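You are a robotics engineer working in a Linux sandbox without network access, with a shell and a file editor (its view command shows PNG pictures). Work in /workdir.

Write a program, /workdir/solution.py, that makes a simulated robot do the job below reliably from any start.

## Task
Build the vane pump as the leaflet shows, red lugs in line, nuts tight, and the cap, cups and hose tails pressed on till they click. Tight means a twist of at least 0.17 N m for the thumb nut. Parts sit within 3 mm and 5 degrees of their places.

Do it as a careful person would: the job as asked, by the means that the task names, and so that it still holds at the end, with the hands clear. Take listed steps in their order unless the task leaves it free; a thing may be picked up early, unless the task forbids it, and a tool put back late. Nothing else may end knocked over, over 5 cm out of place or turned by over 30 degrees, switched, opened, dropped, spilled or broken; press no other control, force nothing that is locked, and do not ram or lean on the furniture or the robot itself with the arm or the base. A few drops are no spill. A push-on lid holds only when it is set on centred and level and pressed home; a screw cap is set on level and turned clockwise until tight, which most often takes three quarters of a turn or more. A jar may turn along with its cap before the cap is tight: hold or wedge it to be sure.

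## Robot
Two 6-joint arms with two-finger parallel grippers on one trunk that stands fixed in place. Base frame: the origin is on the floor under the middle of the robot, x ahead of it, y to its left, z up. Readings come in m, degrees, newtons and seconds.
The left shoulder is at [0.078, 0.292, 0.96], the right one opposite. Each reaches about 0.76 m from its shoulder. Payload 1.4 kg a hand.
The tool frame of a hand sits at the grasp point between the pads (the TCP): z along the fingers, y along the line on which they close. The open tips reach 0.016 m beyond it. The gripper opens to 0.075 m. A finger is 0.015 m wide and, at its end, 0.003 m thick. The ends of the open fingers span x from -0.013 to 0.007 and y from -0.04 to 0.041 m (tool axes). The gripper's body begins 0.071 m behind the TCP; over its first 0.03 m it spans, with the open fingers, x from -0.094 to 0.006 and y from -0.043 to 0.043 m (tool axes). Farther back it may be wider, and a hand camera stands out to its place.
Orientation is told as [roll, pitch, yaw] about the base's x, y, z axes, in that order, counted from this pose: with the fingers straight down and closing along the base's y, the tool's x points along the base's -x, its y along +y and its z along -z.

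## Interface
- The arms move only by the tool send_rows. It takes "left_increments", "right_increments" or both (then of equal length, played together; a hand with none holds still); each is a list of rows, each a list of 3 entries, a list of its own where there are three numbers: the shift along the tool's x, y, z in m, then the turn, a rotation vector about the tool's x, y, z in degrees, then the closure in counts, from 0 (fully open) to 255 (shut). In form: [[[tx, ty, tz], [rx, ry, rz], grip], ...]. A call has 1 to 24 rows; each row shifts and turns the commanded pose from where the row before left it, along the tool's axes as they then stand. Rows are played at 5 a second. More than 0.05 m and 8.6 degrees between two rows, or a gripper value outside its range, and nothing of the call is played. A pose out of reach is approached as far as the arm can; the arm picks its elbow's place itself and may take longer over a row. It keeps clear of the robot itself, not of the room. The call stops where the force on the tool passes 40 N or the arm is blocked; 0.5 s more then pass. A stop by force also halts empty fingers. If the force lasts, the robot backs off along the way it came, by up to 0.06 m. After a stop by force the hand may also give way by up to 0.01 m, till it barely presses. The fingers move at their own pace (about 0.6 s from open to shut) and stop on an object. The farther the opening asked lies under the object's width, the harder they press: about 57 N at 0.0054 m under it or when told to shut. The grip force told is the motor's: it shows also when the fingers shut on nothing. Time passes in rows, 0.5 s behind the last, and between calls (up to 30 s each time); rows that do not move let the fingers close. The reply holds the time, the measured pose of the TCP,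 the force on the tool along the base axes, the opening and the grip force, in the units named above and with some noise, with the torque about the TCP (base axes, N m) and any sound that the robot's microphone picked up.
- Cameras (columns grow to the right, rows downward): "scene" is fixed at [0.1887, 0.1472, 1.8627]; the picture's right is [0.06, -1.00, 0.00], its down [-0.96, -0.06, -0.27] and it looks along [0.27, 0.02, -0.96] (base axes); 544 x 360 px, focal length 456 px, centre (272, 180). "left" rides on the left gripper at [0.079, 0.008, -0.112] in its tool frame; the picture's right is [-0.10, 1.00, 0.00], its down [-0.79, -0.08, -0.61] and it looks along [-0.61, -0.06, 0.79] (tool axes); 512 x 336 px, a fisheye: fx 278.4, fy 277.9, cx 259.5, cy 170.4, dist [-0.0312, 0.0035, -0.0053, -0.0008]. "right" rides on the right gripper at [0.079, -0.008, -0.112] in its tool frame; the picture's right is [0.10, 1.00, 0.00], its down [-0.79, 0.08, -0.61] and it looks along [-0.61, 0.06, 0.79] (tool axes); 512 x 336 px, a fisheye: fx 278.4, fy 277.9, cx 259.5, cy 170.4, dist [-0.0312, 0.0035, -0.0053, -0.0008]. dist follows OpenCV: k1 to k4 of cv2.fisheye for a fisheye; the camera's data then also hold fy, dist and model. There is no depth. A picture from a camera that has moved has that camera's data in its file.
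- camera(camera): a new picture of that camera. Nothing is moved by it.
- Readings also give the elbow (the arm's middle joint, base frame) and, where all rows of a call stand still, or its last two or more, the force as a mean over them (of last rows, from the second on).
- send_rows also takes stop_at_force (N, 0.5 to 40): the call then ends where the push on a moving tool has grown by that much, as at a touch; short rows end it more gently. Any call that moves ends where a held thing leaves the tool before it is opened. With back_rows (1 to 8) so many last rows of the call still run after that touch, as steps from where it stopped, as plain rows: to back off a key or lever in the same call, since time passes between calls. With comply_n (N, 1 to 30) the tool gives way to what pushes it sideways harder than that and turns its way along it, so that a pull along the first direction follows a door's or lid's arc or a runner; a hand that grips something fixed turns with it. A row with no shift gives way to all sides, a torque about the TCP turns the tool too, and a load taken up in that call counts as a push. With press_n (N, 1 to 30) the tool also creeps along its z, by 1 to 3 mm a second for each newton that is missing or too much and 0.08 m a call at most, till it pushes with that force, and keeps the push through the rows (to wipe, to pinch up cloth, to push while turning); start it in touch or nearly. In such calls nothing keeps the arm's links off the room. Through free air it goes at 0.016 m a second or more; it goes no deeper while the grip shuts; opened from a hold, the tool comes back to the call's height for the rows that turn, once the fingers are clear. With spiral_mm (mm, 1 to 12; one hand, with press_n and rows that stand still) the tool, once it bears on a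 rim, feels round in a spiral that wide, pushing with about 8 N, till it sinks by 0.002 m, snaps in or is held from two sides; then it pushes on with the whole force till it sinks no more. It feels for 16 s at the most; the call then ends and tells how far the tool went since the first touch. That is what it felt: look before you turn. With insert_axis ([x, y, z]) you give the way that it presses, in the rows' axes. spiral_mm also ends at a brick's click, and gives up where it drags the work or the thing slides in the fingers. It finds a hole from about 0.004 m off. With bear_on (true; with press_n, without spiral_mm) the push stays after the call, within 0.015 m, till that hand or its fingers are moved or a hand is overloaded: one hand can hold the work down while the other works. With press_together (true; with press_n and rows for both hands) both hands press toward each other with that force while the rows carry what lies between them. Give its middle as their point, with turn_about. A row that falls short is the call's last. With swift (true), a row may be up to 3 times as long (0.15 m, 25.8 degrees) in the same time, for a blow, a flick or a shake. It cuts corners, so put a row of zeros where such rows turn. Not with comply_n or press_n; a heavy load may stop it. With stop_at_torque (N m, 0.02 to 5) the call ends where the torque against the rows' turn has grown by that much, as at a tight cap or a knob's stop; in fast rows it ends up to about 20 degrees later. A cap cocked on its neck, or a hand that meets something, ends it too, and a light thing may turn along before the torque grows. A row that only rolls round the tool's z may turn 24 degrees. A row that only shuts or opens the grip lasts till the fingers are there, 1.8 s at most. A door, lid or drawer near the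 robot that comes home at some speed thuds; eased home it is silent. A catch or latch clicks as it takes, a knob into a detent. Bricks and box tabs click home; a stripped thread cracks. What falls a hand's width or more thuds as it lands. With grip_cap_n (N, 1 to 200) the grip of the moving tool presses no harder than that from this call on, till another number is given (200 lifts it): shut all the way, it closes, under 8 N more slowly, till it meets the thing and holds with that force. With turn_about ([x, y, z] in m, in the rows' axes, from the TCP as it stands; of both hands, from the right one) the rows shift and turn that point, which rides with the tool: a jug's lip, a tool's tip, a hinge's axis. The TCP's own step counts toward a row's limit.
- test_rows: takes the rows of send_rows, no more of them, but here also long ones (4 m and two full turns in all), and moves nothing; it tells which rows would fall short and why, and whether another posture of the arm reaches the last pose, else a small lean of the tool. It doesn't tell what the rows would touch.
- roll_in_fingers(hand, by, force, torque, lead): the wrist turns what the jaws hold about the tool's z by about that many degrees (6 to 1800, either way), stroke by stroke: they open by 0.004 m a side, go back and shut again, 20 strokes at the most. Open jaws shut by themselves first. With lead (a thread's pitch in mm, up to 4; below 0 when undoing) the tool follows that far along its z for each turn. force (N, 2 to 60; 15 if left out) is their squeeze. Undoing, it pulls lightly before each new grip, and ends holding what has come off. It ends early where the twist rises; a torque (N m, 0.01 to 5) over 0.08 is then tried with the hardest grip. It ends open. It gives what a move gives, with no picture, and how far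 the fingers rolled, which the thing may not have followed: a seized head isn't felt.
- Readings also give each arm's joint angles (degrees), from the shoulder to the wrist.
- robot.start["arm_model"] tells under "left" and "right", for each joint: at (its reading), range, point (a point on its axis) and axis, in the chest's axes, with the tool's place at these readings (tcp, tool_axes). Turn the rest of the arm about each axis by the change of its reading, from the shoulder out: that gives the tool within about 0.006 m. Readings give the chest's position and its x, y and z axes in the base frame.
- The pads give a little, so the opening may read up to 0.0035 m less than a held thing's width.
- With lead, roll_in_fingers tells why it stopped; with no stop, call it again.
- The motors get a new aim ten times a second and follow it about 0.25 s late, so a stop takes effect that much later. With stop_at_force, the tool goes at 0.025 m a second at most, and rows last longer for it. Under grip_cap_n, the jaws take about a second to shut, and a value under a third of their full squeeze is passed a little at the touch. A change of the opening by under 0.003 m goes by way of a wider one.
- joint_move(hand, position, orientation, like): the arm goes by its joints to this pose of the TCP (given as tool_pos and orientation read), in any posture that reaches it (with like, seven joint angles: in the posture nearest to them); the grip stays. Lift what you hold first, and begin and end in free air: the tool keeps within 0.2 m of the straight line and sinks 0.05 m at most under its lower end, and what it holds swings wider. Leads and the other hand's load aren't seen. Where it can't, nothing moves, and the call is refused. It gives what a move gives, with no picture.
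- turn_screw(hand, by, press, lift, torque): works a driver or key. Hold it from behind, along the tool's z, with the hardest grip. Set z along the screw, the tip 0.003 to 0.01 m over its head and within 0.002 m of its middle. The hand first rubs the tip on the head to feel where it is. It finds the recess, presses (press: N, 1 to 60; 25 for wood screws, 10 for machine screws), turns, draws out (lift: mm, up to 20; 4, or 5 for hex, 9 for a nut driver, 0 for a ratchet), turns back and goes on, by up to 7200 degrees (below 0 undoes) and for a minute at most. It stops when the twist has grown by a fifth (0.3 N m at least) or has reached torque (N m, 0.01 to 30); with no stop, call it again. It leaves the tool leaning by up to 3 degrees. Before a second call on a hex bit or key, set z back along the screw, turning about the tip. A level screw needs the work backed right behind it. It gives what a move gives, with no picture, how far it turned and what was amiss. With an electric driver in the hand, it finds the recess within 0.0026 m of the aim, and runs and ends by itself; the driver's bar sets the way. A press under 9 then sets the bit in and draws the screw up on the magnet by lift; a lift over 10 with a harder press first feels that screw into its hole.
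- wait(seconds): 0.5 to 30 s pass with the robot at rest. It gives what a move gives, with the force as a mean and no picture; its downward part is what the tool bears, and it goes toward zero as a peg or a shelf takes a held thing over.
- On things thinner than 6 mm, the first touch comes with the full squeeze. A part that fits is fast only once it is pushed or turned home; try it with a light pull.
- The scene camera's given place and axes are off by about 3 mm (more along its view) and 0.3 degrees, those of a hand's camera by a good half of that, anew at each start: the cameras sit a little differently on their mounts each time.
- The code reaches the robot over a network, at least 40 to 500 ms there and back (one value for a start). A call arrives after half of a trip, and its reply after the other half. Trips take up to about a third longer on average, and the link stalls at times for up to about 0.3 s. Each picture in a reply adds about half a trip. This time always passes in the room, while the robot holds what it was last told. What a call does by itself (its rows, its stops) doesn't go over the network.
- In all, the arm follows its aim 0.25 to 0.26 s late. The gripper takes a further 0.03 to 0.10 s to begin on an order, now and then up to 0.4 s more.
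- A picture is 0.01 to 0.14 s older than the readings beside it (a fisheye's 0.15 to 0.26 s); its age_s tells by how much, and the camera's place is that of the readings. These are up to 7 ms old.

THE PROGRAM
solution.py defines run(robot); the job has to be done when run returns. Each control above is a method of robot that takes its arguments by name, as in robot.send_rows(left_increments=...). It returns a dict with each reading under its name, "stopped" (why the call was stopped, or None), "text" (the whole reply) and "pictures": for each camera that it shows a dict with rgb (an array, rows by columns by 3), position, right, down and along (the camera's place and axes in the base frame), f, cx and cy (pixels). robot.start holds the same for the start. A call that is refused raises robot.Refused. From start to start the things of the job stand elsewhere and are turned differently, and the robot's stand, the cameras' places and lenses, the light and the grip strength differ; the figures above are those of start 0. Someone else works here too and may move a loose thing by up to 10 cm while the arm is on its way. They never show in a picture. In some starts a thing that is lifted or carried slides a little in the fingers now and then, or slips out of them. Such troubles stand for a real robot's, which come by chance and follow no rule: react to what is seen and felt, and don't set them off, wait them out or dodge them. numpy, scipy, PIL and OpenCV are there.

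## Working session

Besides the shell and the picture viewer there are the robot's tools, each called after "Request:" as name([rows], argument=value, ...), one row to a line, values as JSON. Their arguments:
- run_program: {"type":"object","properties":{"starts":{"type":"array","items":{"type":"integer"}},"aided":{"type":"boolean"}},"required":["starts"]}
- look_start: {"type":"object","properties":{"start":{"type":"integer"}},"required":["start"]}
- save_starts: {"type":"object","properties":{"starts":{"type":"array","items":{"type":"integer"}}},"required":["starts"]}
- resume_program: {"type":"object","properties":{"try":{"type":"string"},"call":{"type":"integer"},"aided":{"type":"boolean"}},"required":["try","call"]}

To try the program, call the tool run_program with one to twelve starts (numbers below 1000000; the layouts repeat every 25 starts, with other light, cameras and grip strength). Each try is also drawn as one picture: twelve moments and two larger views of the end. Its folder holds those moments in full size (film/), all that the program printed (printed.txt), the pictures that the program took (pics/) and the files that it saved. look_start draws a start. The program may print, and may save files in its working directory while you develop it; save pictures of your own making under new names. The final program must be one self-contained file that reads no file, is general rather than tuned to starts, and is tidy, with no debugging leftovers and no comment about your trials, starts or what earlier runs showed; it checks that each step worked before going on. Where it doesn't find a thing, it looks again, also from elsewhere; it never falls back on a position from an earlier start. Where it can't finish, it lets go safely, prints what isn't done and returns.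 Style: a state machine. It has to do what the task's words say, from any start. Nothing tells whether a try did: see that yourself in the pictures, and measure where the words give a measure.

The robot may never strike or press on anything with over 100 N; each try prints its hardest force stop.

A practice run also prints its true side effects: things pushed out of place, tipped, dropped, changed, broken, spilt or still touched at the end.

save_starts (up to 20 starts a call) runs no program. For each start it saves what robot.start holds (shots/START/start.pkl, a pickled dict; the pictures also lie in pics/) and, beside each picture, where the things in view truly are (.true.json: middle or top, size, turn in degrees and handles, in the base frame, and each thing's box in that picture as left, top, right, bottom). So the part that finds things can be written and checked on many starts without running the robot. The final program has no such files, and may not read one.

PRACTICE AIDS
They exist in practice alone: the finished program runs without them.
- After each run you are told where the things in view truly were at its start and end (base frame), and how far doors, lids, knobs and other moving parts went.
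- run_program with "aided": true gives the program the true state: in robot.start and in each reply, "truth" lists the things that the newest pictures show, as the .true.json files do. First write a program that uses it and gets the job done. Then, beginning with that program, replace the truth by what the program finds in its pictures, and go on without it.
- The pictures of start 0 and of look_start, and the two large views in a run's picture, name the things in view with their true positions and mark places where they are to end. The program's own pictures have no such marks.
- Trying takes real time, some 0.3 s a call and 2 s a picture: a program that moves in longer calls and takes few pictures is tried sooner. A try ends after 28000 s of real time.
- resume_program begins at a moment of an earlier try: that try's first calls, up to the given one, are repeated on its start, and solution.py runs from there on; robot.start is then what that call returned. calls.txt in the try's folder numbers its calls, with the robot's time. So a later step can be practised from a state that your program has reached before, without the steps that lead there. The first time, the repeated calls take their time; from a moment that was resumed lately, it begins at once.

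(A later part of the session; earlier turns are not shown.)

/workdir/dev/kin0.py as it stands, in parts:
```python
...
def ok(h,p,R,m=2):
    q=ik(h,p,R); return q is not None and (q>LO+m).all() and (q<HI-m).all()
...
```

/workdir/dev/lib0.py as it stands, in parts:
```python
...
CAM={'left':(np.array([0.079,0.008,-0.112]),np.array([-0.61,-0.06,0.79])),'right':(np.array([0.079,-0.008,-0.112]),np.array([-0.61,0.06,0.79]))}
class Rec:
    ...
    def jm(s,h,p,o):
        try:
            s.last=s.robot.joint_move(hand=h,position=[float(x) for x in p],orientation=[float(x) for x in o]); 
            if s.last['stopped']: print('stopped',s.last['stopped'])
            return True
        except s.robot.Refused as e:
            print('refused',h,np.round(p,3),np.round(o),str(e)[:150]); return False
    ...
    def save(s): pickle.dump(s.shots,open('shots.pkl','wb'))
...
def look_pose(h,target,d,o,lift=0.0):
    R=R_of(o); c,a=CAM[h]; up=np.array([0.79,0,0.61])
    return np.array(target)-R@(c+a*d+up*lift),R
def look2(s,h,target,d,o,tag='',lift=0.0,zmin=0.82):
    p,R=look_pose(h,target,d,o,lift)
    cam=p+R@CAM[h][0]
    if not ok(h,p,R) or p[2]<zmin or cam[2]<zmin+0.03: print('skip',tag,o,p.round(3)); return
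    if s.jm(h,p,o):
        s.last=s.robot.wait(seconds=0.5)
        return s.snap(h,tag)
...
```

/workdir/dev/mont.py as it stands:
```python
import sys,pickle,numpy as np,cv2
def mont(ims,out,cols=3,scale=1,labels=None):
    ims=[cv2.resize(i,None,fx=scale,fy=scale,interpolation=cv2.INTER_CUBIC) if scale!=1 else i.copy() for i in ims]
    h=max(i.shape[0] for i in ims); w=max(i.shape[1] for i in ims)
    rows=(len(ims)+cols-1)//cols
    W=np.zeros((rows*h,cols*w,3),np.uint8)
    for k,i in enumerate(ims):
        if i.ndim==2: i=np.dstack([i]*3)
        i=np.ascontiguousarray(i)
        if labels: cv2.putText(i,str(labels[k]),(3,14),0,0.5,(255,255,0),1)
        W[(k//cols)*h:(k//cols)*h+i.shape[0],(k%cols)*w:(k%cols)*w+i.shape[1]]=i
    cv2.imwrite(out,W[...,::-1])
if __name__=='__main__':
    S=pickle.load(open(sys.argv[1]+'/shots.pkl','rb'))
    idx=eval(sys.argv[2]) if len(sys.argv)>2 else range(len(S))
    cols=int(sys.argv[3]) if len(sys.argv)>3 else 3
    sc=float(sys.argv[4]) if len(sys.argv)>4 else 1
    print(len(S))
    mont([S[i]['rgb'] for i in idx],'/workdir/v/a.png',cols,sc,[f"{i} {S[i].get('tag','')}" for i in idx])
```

Request:
run_program(starts=[5], aided=true)

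```text
start 5: the program ran to its end; ended at 33 s after 39 calls; force stops 0; side effects: none; picture: runs/006_start5/film.png
truly, at the start (base frame, m): slotted rotor middle [0.299, 0.064, 0.755], turned -105.0 degrees; cylinder ring middle [0.491, 0.142, 0.755], turned -99.0 degrees; end plate middle [0.595, 0.335, 0.75], turned -143.0 degrees; carbon vane middle [0.343, 0.32, 0.763], turned -22.0 degrees; carbon vane middle [0.331, 0.29, 0.763], turned -22.0 degrees; carbon vane middle [0.319, 0.26, 0.763], turned -22.0 degrees; carbon vane middle [0.307, 0.231, 0.763], turned -22.0 degrees; dowel pin middle [0.538, -0.015, 0.754], turned 62.0 degrees; ball bearing middle [0.271, -0.083, 0.744], turned -142.0 degrees; felt filter middle [0.703, -0.307, 0.753], turned -127.0 degrees; felt filter middle [0.463, -0.256, 0.753], turned 45.0 degrees; thumb nut middle [0.443, -0.453, 0.752], turned -176.0 degrees; thumb nut middle [0.587, -0.166, 0.752], turned 61.0 degrees; thumb nut middle [0.375, -0.379, 0.769], turned 37.0 degrees; blue hose tail middle [0.597, -0.25, 0.761], turned 99.0 degrees; red hose tail middle [0.536, -0.45, 0.761], turned 75.0 degrees
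truly, at the end (base frame, m): slotted rotor middle [0.299, 0.064, 0.755], turned -105.0 degrees; cylinder ring middle [0.491, 0.142, 0.755], turned -99.0 degrees; end plate middle [0.595, 0.335, 0.75], turned -143.0 degrees; carbon vane middle [0.343, 0.32, 0.763], turned -22.0 degrees; carbon vane middle [0.331, 0.29, 0.763], turned -22.0 degrees; carbon vane middle [0.319, 0.26, 0.763], turned -22.0 degrees; carbon vane middle [0.307, 0.231, 0.763], turned -22.0 degrees; dowel pin middle [0.538, -0.015, 0.754], turned 62.0 degrees; dowel pin middle [0.567, -0.038, 0.754], turned -122.0 degrees; ball bearing middle [0.271, -0.083, 0.744], turned -142.0 degrees; felt filter middle [0.703, -0.307, 0.753], turned -127.0 degrees; felt filter middle [0.463, -0.256, 0.753], turned 45.0 degrees; thumb nut middle [0.443, -0.453, 0.752], turned -176.0 degrees; thumb nut middle [0.587, -0.166, 0.752], turned 61.0 degrees; thumb nut middle [0.375, -0.379, 0.769], turned 37.0 degrees; blue hose tail middle [0.597, -0.25, 0.761], turned 99.0 degrees
skip leaflet [0, -20, -5] [0.669 0.168 0.833]
skip leaflet [0, -20, -5] [0.711 0.168 0.889]
skip leaflet [0, -20, -5] [0.759 0.168 0.953]
skip leaflet [0, -20, -5] [0.662 0.088 0.833]
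skip leaflet [0, -20, -5] [0.704 0.088 0.889]
skip leaflet [0, -20, -5] [0.752 0.088 0.953]
skip leaflet [0, -20, -5] [0.656 0.008 0.833]
skip leaflet [0, -20, -5] [0.698 0.008 0.889]
skip leaflet [0, -20, -5] [0.746 0.008 0.953]
skip leaflet [0, -20, -5] [ 0.65  -0.07   0.833]
skip leaflet [0, -20, -5] [ 0.692 -0.07   0.889]
skip leaflet [0, -20, -5] [ 0.74  -0.07   0.953]
skip leaflet [0, -20, -5] [ 0.644 -0.14   0.833]
skip leaflet [0, -20, -5] [ 0.686 -0.14   0.889]
skip leaflet [0, -20, -5] [ 0.734 -0.14   0.953]
skip base [0, 25, 90] [ 0.453 -0.06   0.893]
skip base [0, 30, 110] [ 0.453 -0.048  0.893]
skip base [0, 15, 30] [ 0.423 -0.07   0.889]
skip base [0, 15, -30] [ 0.416 -0.04   0.889]
skip base [0, -30, 40] [ 0.341 -0.15   0.855]
```

```bash
cd /workdir; cat > solution.py <<'E'
import sys; sys.path.insert(0,'/workdir/dev')
from lib0 import *
def run(robot):
    r=Rec(robot)
    r.jm('left',[0.25,0.5,1.0],[0,0,0]); r.jm('right',[0.25,-0.4,1.0],[0,0,0])
    for h,ys in (('left',(0.17,0.09,0.02)),('right',(-0.06,-0.13))):
      for y in ys:
        for t in (0.07,0.14,0.21):
            x=0.665+y*0.08+t*0.6
            T=[x,y,0.74+t*0.8]; yaw=np.degrees(np.arctan2(y-(0.3 if h=='left' else -0.3),x-0.06))*0.6
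            done=False
            for d in np.arange(0.19,0.32,0.01):
                for pitch in (-20,-30,-40,-50):
                    p,R=look_pose(h,T,d,[0,pitch,yaw],0.025)
                    if ok(h,p,R) and p[2]>0.86 and (p+R@CAM[h][0])[2]>0.9: done=True; break
                if done: break
            if done: r.look2(h,T,d,[0,pitch,yaw],'leaflet %.2f'%d,lift=0.025)
      r.jm(h,[0.45,0.2 if h=='left' else -0.2,0.98],[0,-20,0]);r.jm(h,[0.25,0.5 if h=='left' else -0.4,1.0],[0,0,0])
    r.save()
E
python3 dev/mont.py runs/006_start5 "range(1,12)"
```

```text
12
```

Request:
run_program(starts=[5])

```text
start 5: the program ran to its end; ended at 42 s after 51 calls; force stops 0; side effects: none; picture: runs/007_start5/film.png
truly, at the start (base frame, m): slotted rotor middle [0.299, 0.064, 0.755], turned -105.0 degrees; cylinder ring middle [0.491, 0.142, 0.755], turned -99.0 degrees; end plate middle [0.595, 0.335, 0.75], turned -143.0 degrees; carbon vane middle [0.343, 0.32, 0.763], turned -22.0 degrees; carbon vane middle [0.331, 0.29, 0.763], turned -22.0 degrees; carbon vane middle [0.319, 0.26, 0.763], turned -22.0 degrees; carbon vane middle [0.307, 0.231, 0.763], turned -22.0 degrees; dowel pin middle [0.538, -0.015, 0.754], turned 62.0 degrees; ball bearing middle [0.271, -0.083, 0.744], turned -142.0 degrees; felt filter middle [0.703, -0.307, 0.753], turned -127.0 degrees; felt filter middle [0.463, -0.256, 0.753], turned 45.0 degrees; thumb nut middle [0.443, -0.453, 0.752], turned -176.0 degrees; thumb nut middle [0.587, -0.166, 0.752], turned 61.0 degrees; thumb nut middle [0.375, -0.379, 0.769], turned 37.0 degrees; blue hose tail middle [0.597, -0.25, 0.761], turned 99.0 degrees; red hose tail middle [0.536, -0.45, 0.761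], turned 75.0 degrees
truly, at the end (base frame, m): slotted rotor middle [0.299, 0.064, 0.755], turned -105.0 degrees; cylinder ring middle [0.491, 0.142, 0.755], turned -99.0 degrees; end plate middle [0.595, 0.335, 0.75], turned -143.0 degrees; carbon vane middle [0.343, 0.32, 0.763], turned -22.0 degrees; carbon vane middle [0.331, 0.29, 0.763], turned -22.0 degrees; carbon vane middle [0.319, 0.26, 0.763], turned -22.0 degrees; carbon vane middle [0.307, 0.231, 0.763], turned -22.0 degrees; dowel pin middle [0.567, -0.038, 0.754], turned -122.0 degrees; ball bearing middle [0.271, -0.083, 0.744], turned -142.0 degrees; felt filter middle [0.703, -0.307, 0.753], turned -127.0 degrees; thumb nut middle [0.443, -0.453, 0.752], turned -176.0 degrees; thumb nut middle [0.587, -0.166, 0.752], turned 61.0 degrees; thumb nut middle [0.375, -0.379, 0.769], turned 37.0 degrees; blue hose tail middle [0.597, -0.25, 0.761], turned 99.0 degrees; red hose tail middle [0.536, -0.45, 0.761], turned 75.0 degrees; bearing cap middle [0.534, -0.239, 0.757], turned 71.0 degrees
```

View /workdir/v/a.png

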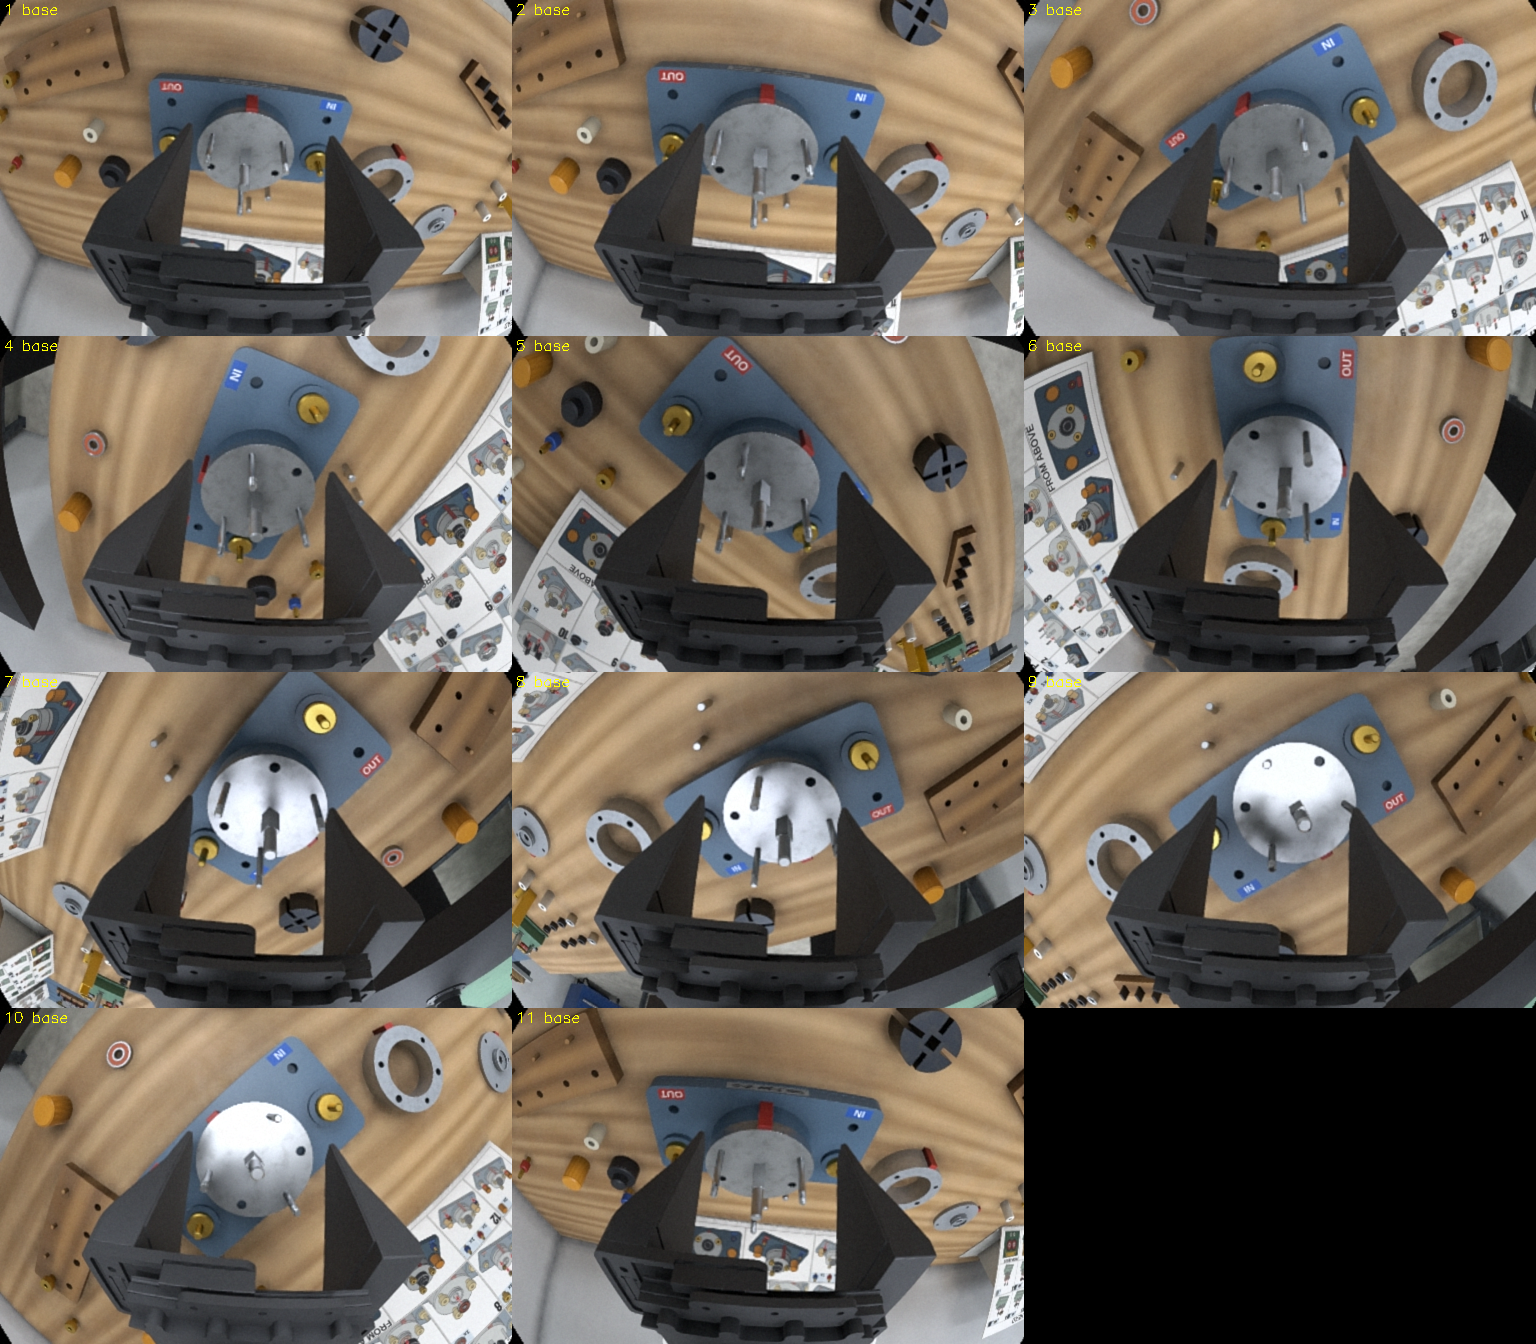

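```bash
cd /workdir; python3 - <<'E'
import pickle,sys,cv2
sys.path.insert(0,'dev'); from mont import mont
S=pickle.load(open('runs/007_start5/shots.pkl','rb')); print([s['tag'] for s in S])
mont([s['rgb'][::-1,::-1][110:,80:430] for s in S],'v/a.png',3,1.6,range(len(S)))
E
```

```text
['leaflet 0.26', 'leaflet 0.23', 'leaflet 0.24', 'leaflet 0.26', 'leaflet 0.25', 'leaflet 0.25', 'leaflet 0.27', 'leaflet 0.27', 'leaflet 0.27', 'leaflet 0.26', 'leaflet 0.24', 'leaflet 0.25', 'leaflet 0.26', 'leaflet 0.22', 'leaflet 0.22']
```

View /workdir/v/a.png

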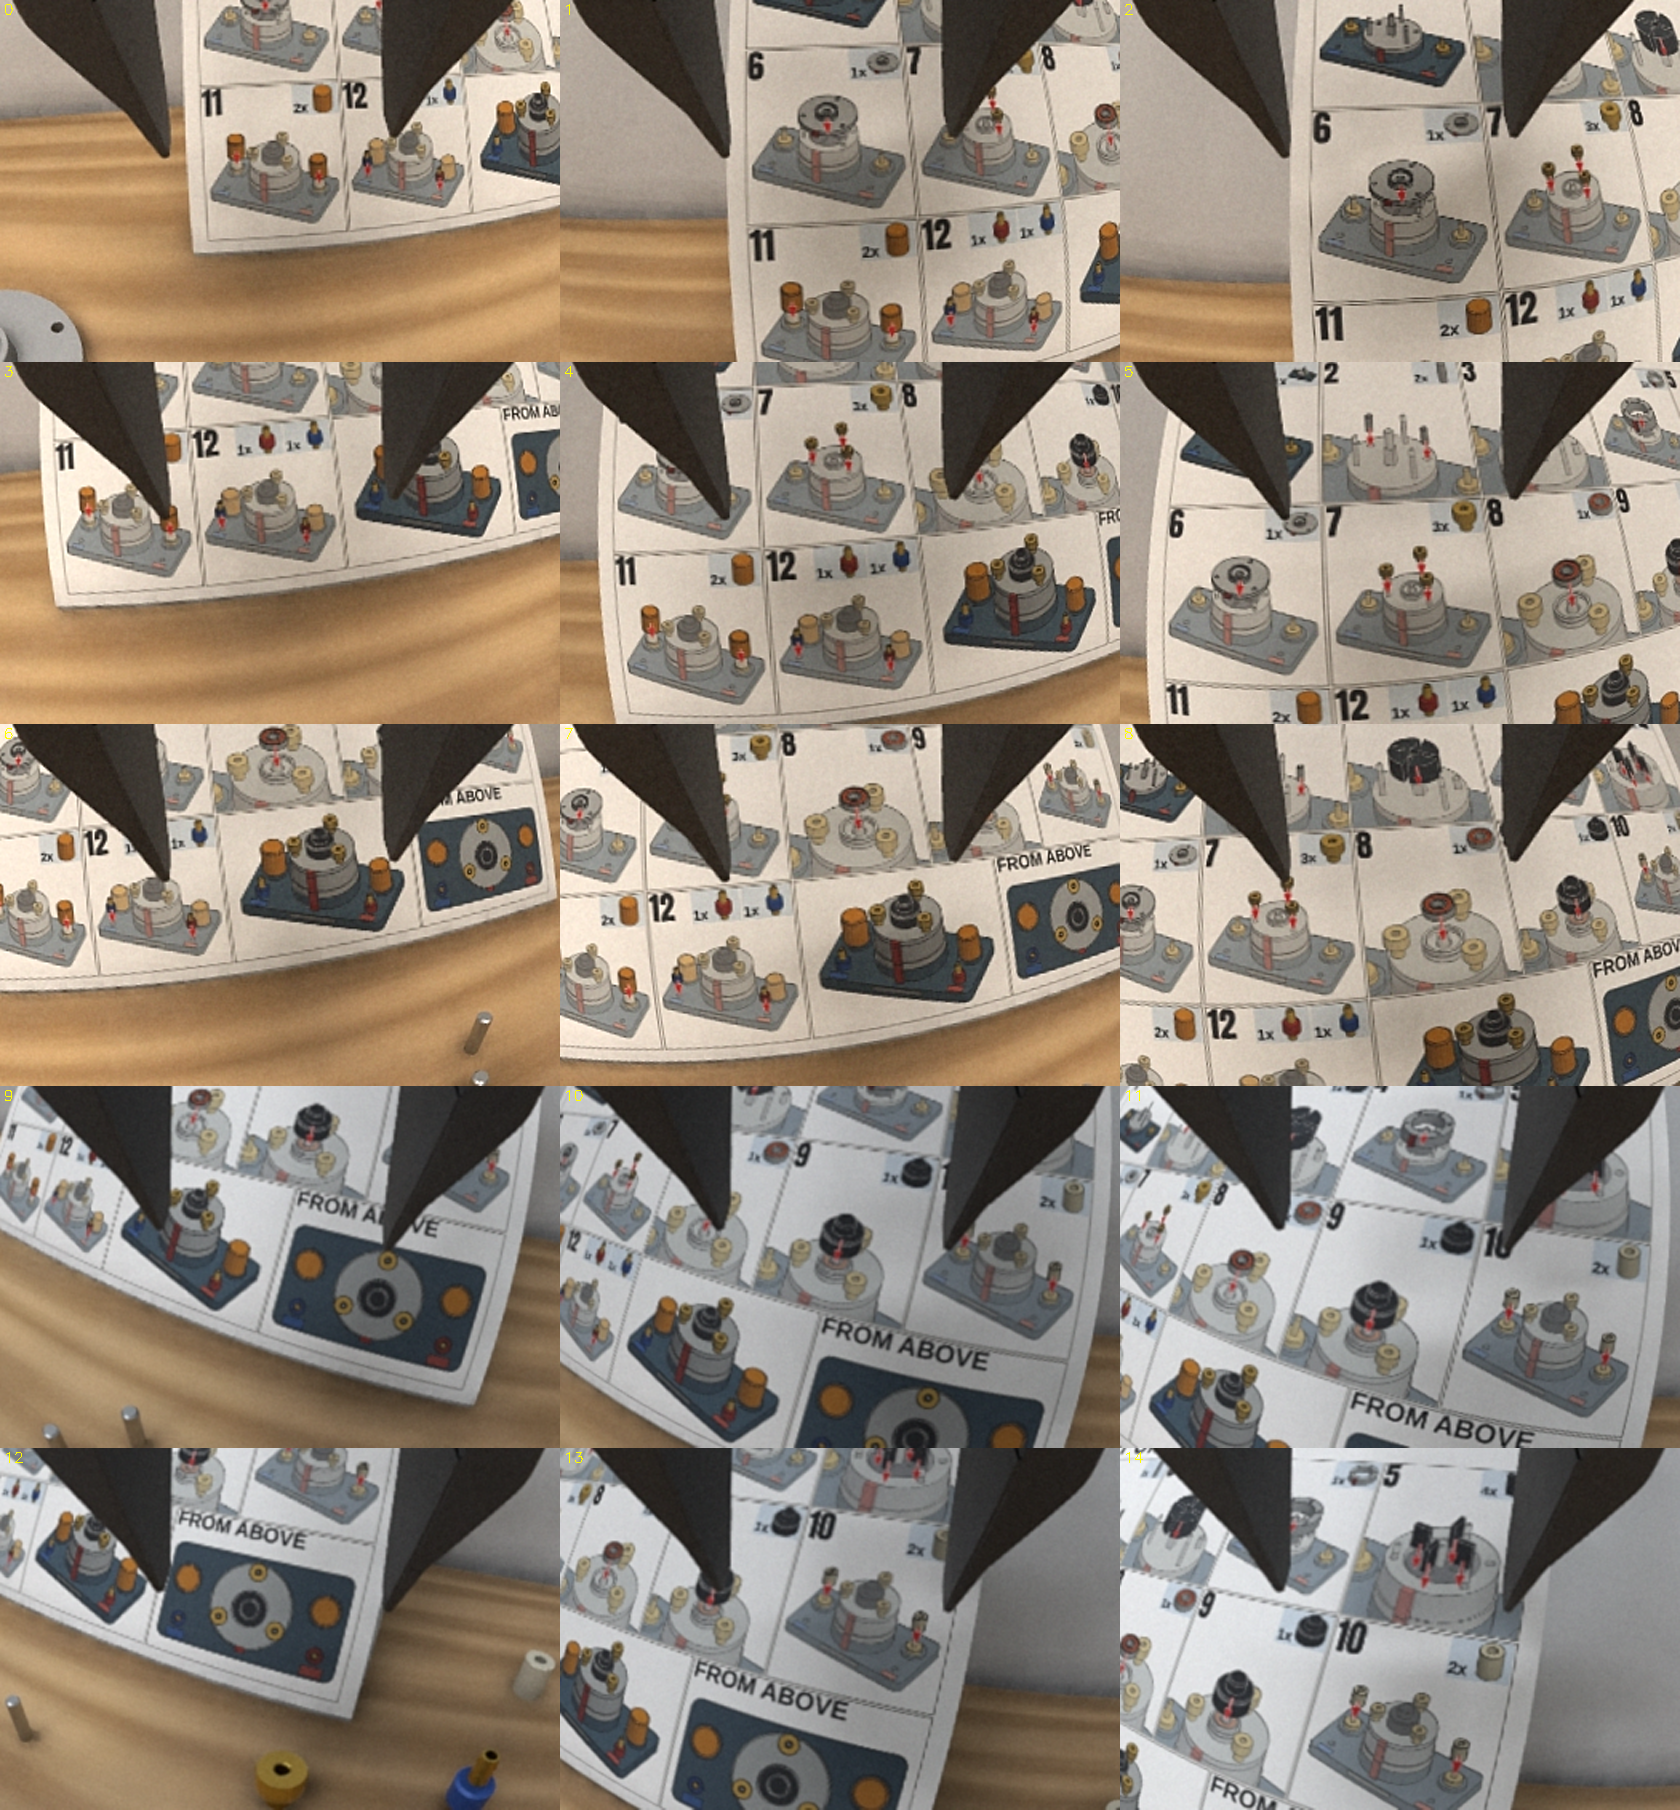

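```bash
cd /workdir
cat > dev/zoom.py <<'E'
import sys,pickle,numpy as np,cv2
def zoom(rgb,x0,y0,w,h,k,step=20):
    im=cv2.resize(np.ascontiguousarray(rgb[y0:y0+h,x0:x0+w]),None,fx=k,fy=k,interpolation=cv2.INTER_CUBIC)
    for x in range((x0//step+1)*step,x0+w,step):
        cv2.putText(im,str(x),(int((x-x0+.5)*k)-10,10),0,0.35,(255,255,0),1)
        for y in range((y0//step+1)*step,y0+h,step): cv2.circle(im,(int((x-x0+.5)*k),int((y-y0+.5)*k)),1,(0,255,0),-1)
    for y in range((y0//step+1)*step,y0+h,step): cv2.putText(im,str(y),(0,int((y-y0+.5)*k)+4),0,0.35,(255,255,0),1)
    return im
E
python3 - <<'E'
import pickle,sys,cv2
sys.path.insert(0,'dev'); from mont import mont; from zoom import zoom
S=pickle.load(open('runs/006_start5/shots.pkl','rb'))
mont([zoom(S[i]['rgb'],125,y,270,215,3) for i,y in ((3,15),(6,0),(9,15),(11,50))],'v/a.png',2,1)
E
```

```text
(no output)
```

View /workdir/v/a.png

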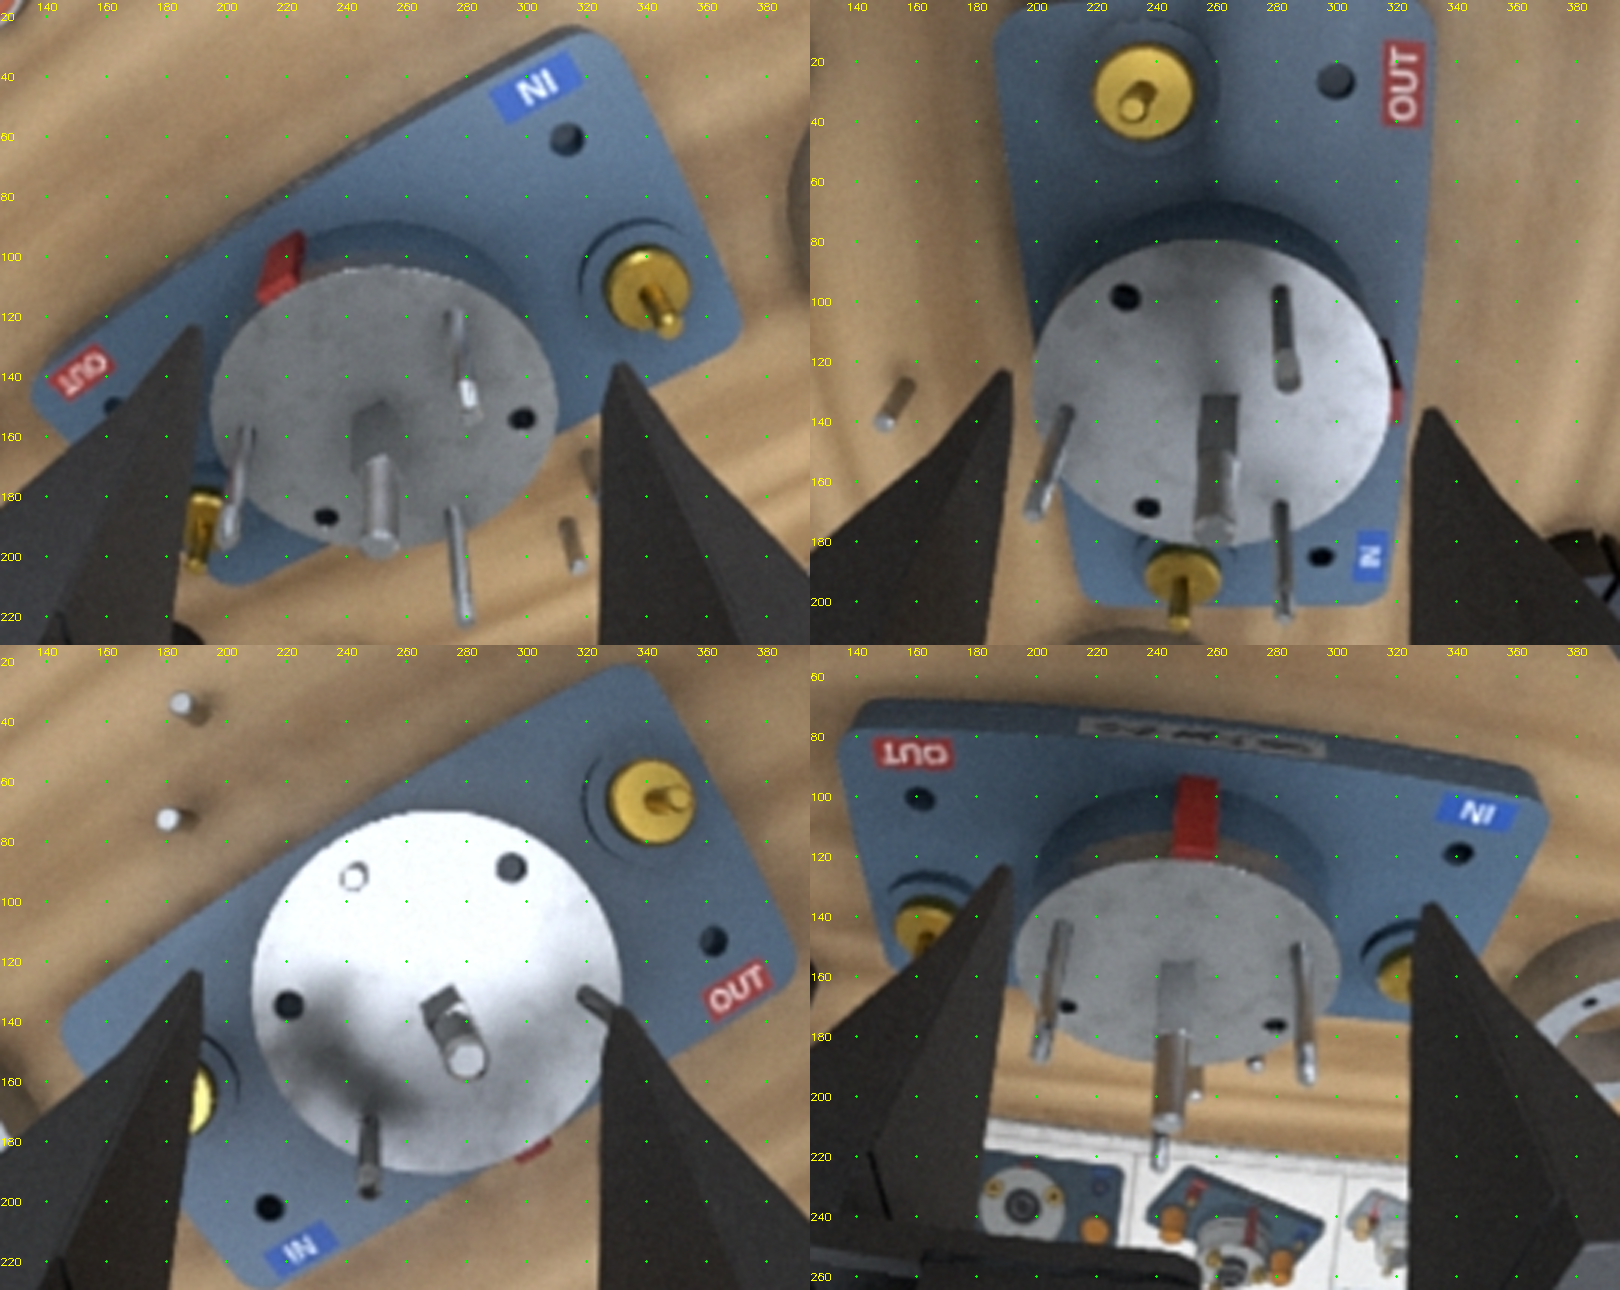

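```bash
mkdir -p /workdir/src; cd /workdir; cat > dev/ba0.py <<'E'
import pickle,numpy as np,cv2
from scipy.optimize import least_squares
from scipy.spatial.transform import Rotation as Rot
S=pickle.load(open('runs/006_start5/shots.pkl','rb'))
obs={3:(0,0,15,dict(pI=(567,139),dL=(522,419),dR=(326,517),sLb=(454,314),sLt=(470,412),sRb=(246,430),sRt=(229,535),sBb=(454,512),sBt=(466,618),sh=(381,543),fLt=(670,326),fLd=(648,291),fRt=(196,563),lI=(537,87),lO=(82,374),w1=(579,566))),
6:(810,0,0,dict(pO=(1335,81),pI=(1321,557),dR=(1126,297),dL=(1147,507),sRb=(1281,291),sRt=(1288,379),sLb=(1281,505),sLt=(1284,617),sBb=(1066,409),sBt=(1033,514),sh=(1215,529),fRt=(1132,108),fRd=(1144,93),fLt=(1181,625),fLd=(1183,577),lO=(1403,83),lI=(1370,556),w1=(884,423))),
9:(0,645,15,dict(pO=(713,940),pI=(269,1207),dR=(511,867),dL=(289,1005),sRb=(585,993),sLb=(370,1122),sLt=(369,1187),sBt=(353,880),sh=(466,1058),fRt=(679,797),fRd=(651,802),lO=(737,991),lI=(300,1249),w1=(180,703),w0=(167,819))),
11:(810,645,50,dict(pO=(920,798),pI=(1458,853),dR=(1067,1006),dL=(1274,1025),sRb=(1064,925),sRt=(1040,1055),sLb=(1299,947),sLt=(1308,1078),sBt=(1159,1165),sh=(1169,1122),lO=(913,753),lI=(1476,812),w0=(1256,1064),w1=(1195,1095)))}
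names='bx by yaw zp zh px py dx dy sx sy sbx zs shx zsh fx fy zft zfd lx ly'.split()
x0=np.array([446,-49,0,14,40,-30,85,20,35,-20,35,41,95,-4,95,15,85,45,25,-48,85.])
def pts(x):
    g=dict(zip(names,x)); d=dict(pI=(g['px'],g['py'],g['zp']),pO=(g['px'],-g['py'],g['zp']),dL=(g['dx'],g['dy'],g['zh']),dR=(g['dx'],-g['dy'],g['zh']),sLb=(g['sx'],g['sy'],g['zh']),sRb=(g['sx'],-g['sy'],g['zh']),sBb=(g['sbx'],0,g['zh']),sLt=(g['sx'],g['sy'],g['zs']),sRt=(g['sx'],-g['sy'],g['zs']),sBt=(g['sbx'],0,g['zs']),sh=(g['shx'],0,g['zsh']),fLt=(g['fx'],g['fy'],g['zft']),fRt=(g['fx'],-g['fy'],g['zft']),fLd=(g['fx'],g['fy'],g['zfd']),fRd=(g['fx'],-g['fy'],g['zfd']),lI=(g['lx'],g['ly'],g['zp']),lO=(g['lx'],-g['ly'],g['zp']))
    R=Rot.from_euler('z',g['yaw'],degrees=True).as_matrix()
    d={k:(R@v+[g['bx'],g['by'],740])/1e3 for k,v in d.items()}
    d['w0']=np.array([0.538,-0.015,0.768]); d['w1']=np.array([0.567,-0.038,0.768]); return d
def proj(p,R,t,X):
    c=R.T@(X-t); r=np.hypot(c[0],c[1]); th=np.arctan2(r,c[2]); k=p['dist']; td=th*(1+k[0]*th**2+k[1]*th**4+k[2]*th**6+k[3]*th**8)
    return np.array([p['cx']+p['f']*td*c[0]/r,p['cy']+p['fy']*td*c[1]/r])
def res(x):
    P=pts(x[:len(names)]); out=[]
    for j,(i,(ox,oy,y0,o)) in enumerate(obs.items()):
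        p=S[i]; c=x[len(names)+6*j:][:6]
        R=Rot.from_rotvec(np.radians(c[:3])).as_matrix()@np.stack([p['right'],p['down'],p['along']],1); t=p['position']+c[3:]/1e3
        for k,(u,v) in o.items(): out+=list((proj(p,R,t,P[k])-[(u-ox)/3+125-.5,(v-oy)/3+y0-.5])/0.6)
        out+=list(c[:3]/4)+list(c[3:]/6)
    g=dict(zip(names,x)); out.append((g['sbx']+2*g['sx'])*10)
    return np.array(out)
r=least_squares(res,np.r_[x0,np.zeros(24)],loss='soft_l1')
print(dict(zip(names,r.x.round(1).tolist()))); print(r.x[len(names):].reshape(-1,6).round(1)); print(np.sqrt(np.mean(r.fun**2)))
E
python3 dev/ba0.py
```

```text
{'bx': 451.4, 'by': -54.4, 'yaw': -0.5, 'zp': 20.5, 'zh': 53.8, 'px': -37.6, 'py': 87.4, 'dx': 20.5, 'dy': 35.5, 'sx': -20.6, 'sy': 35.7, 'sbx': 41.2, 'zs': 100.3, 'shx': -3.5, 'zsh': 107.7, 'fx': 14.2, 'fy': 87.2, 'zft': 55.0, 'zfd': 31.6, 'lx': -56.4, 'ly': 87.4}
[[ 0.7 -1.2  1.7 -1.8 -2.9  1.9]
 [ 0.8 -1.2  1.8  1.2  6.1  1.1]
 [ 0.4  0.   1.9 -2.5  8.8  0.7]
 [ 0.4 -1.4  1.8 -1.1 -0.3  0.9]]
0.5266805193519991
```

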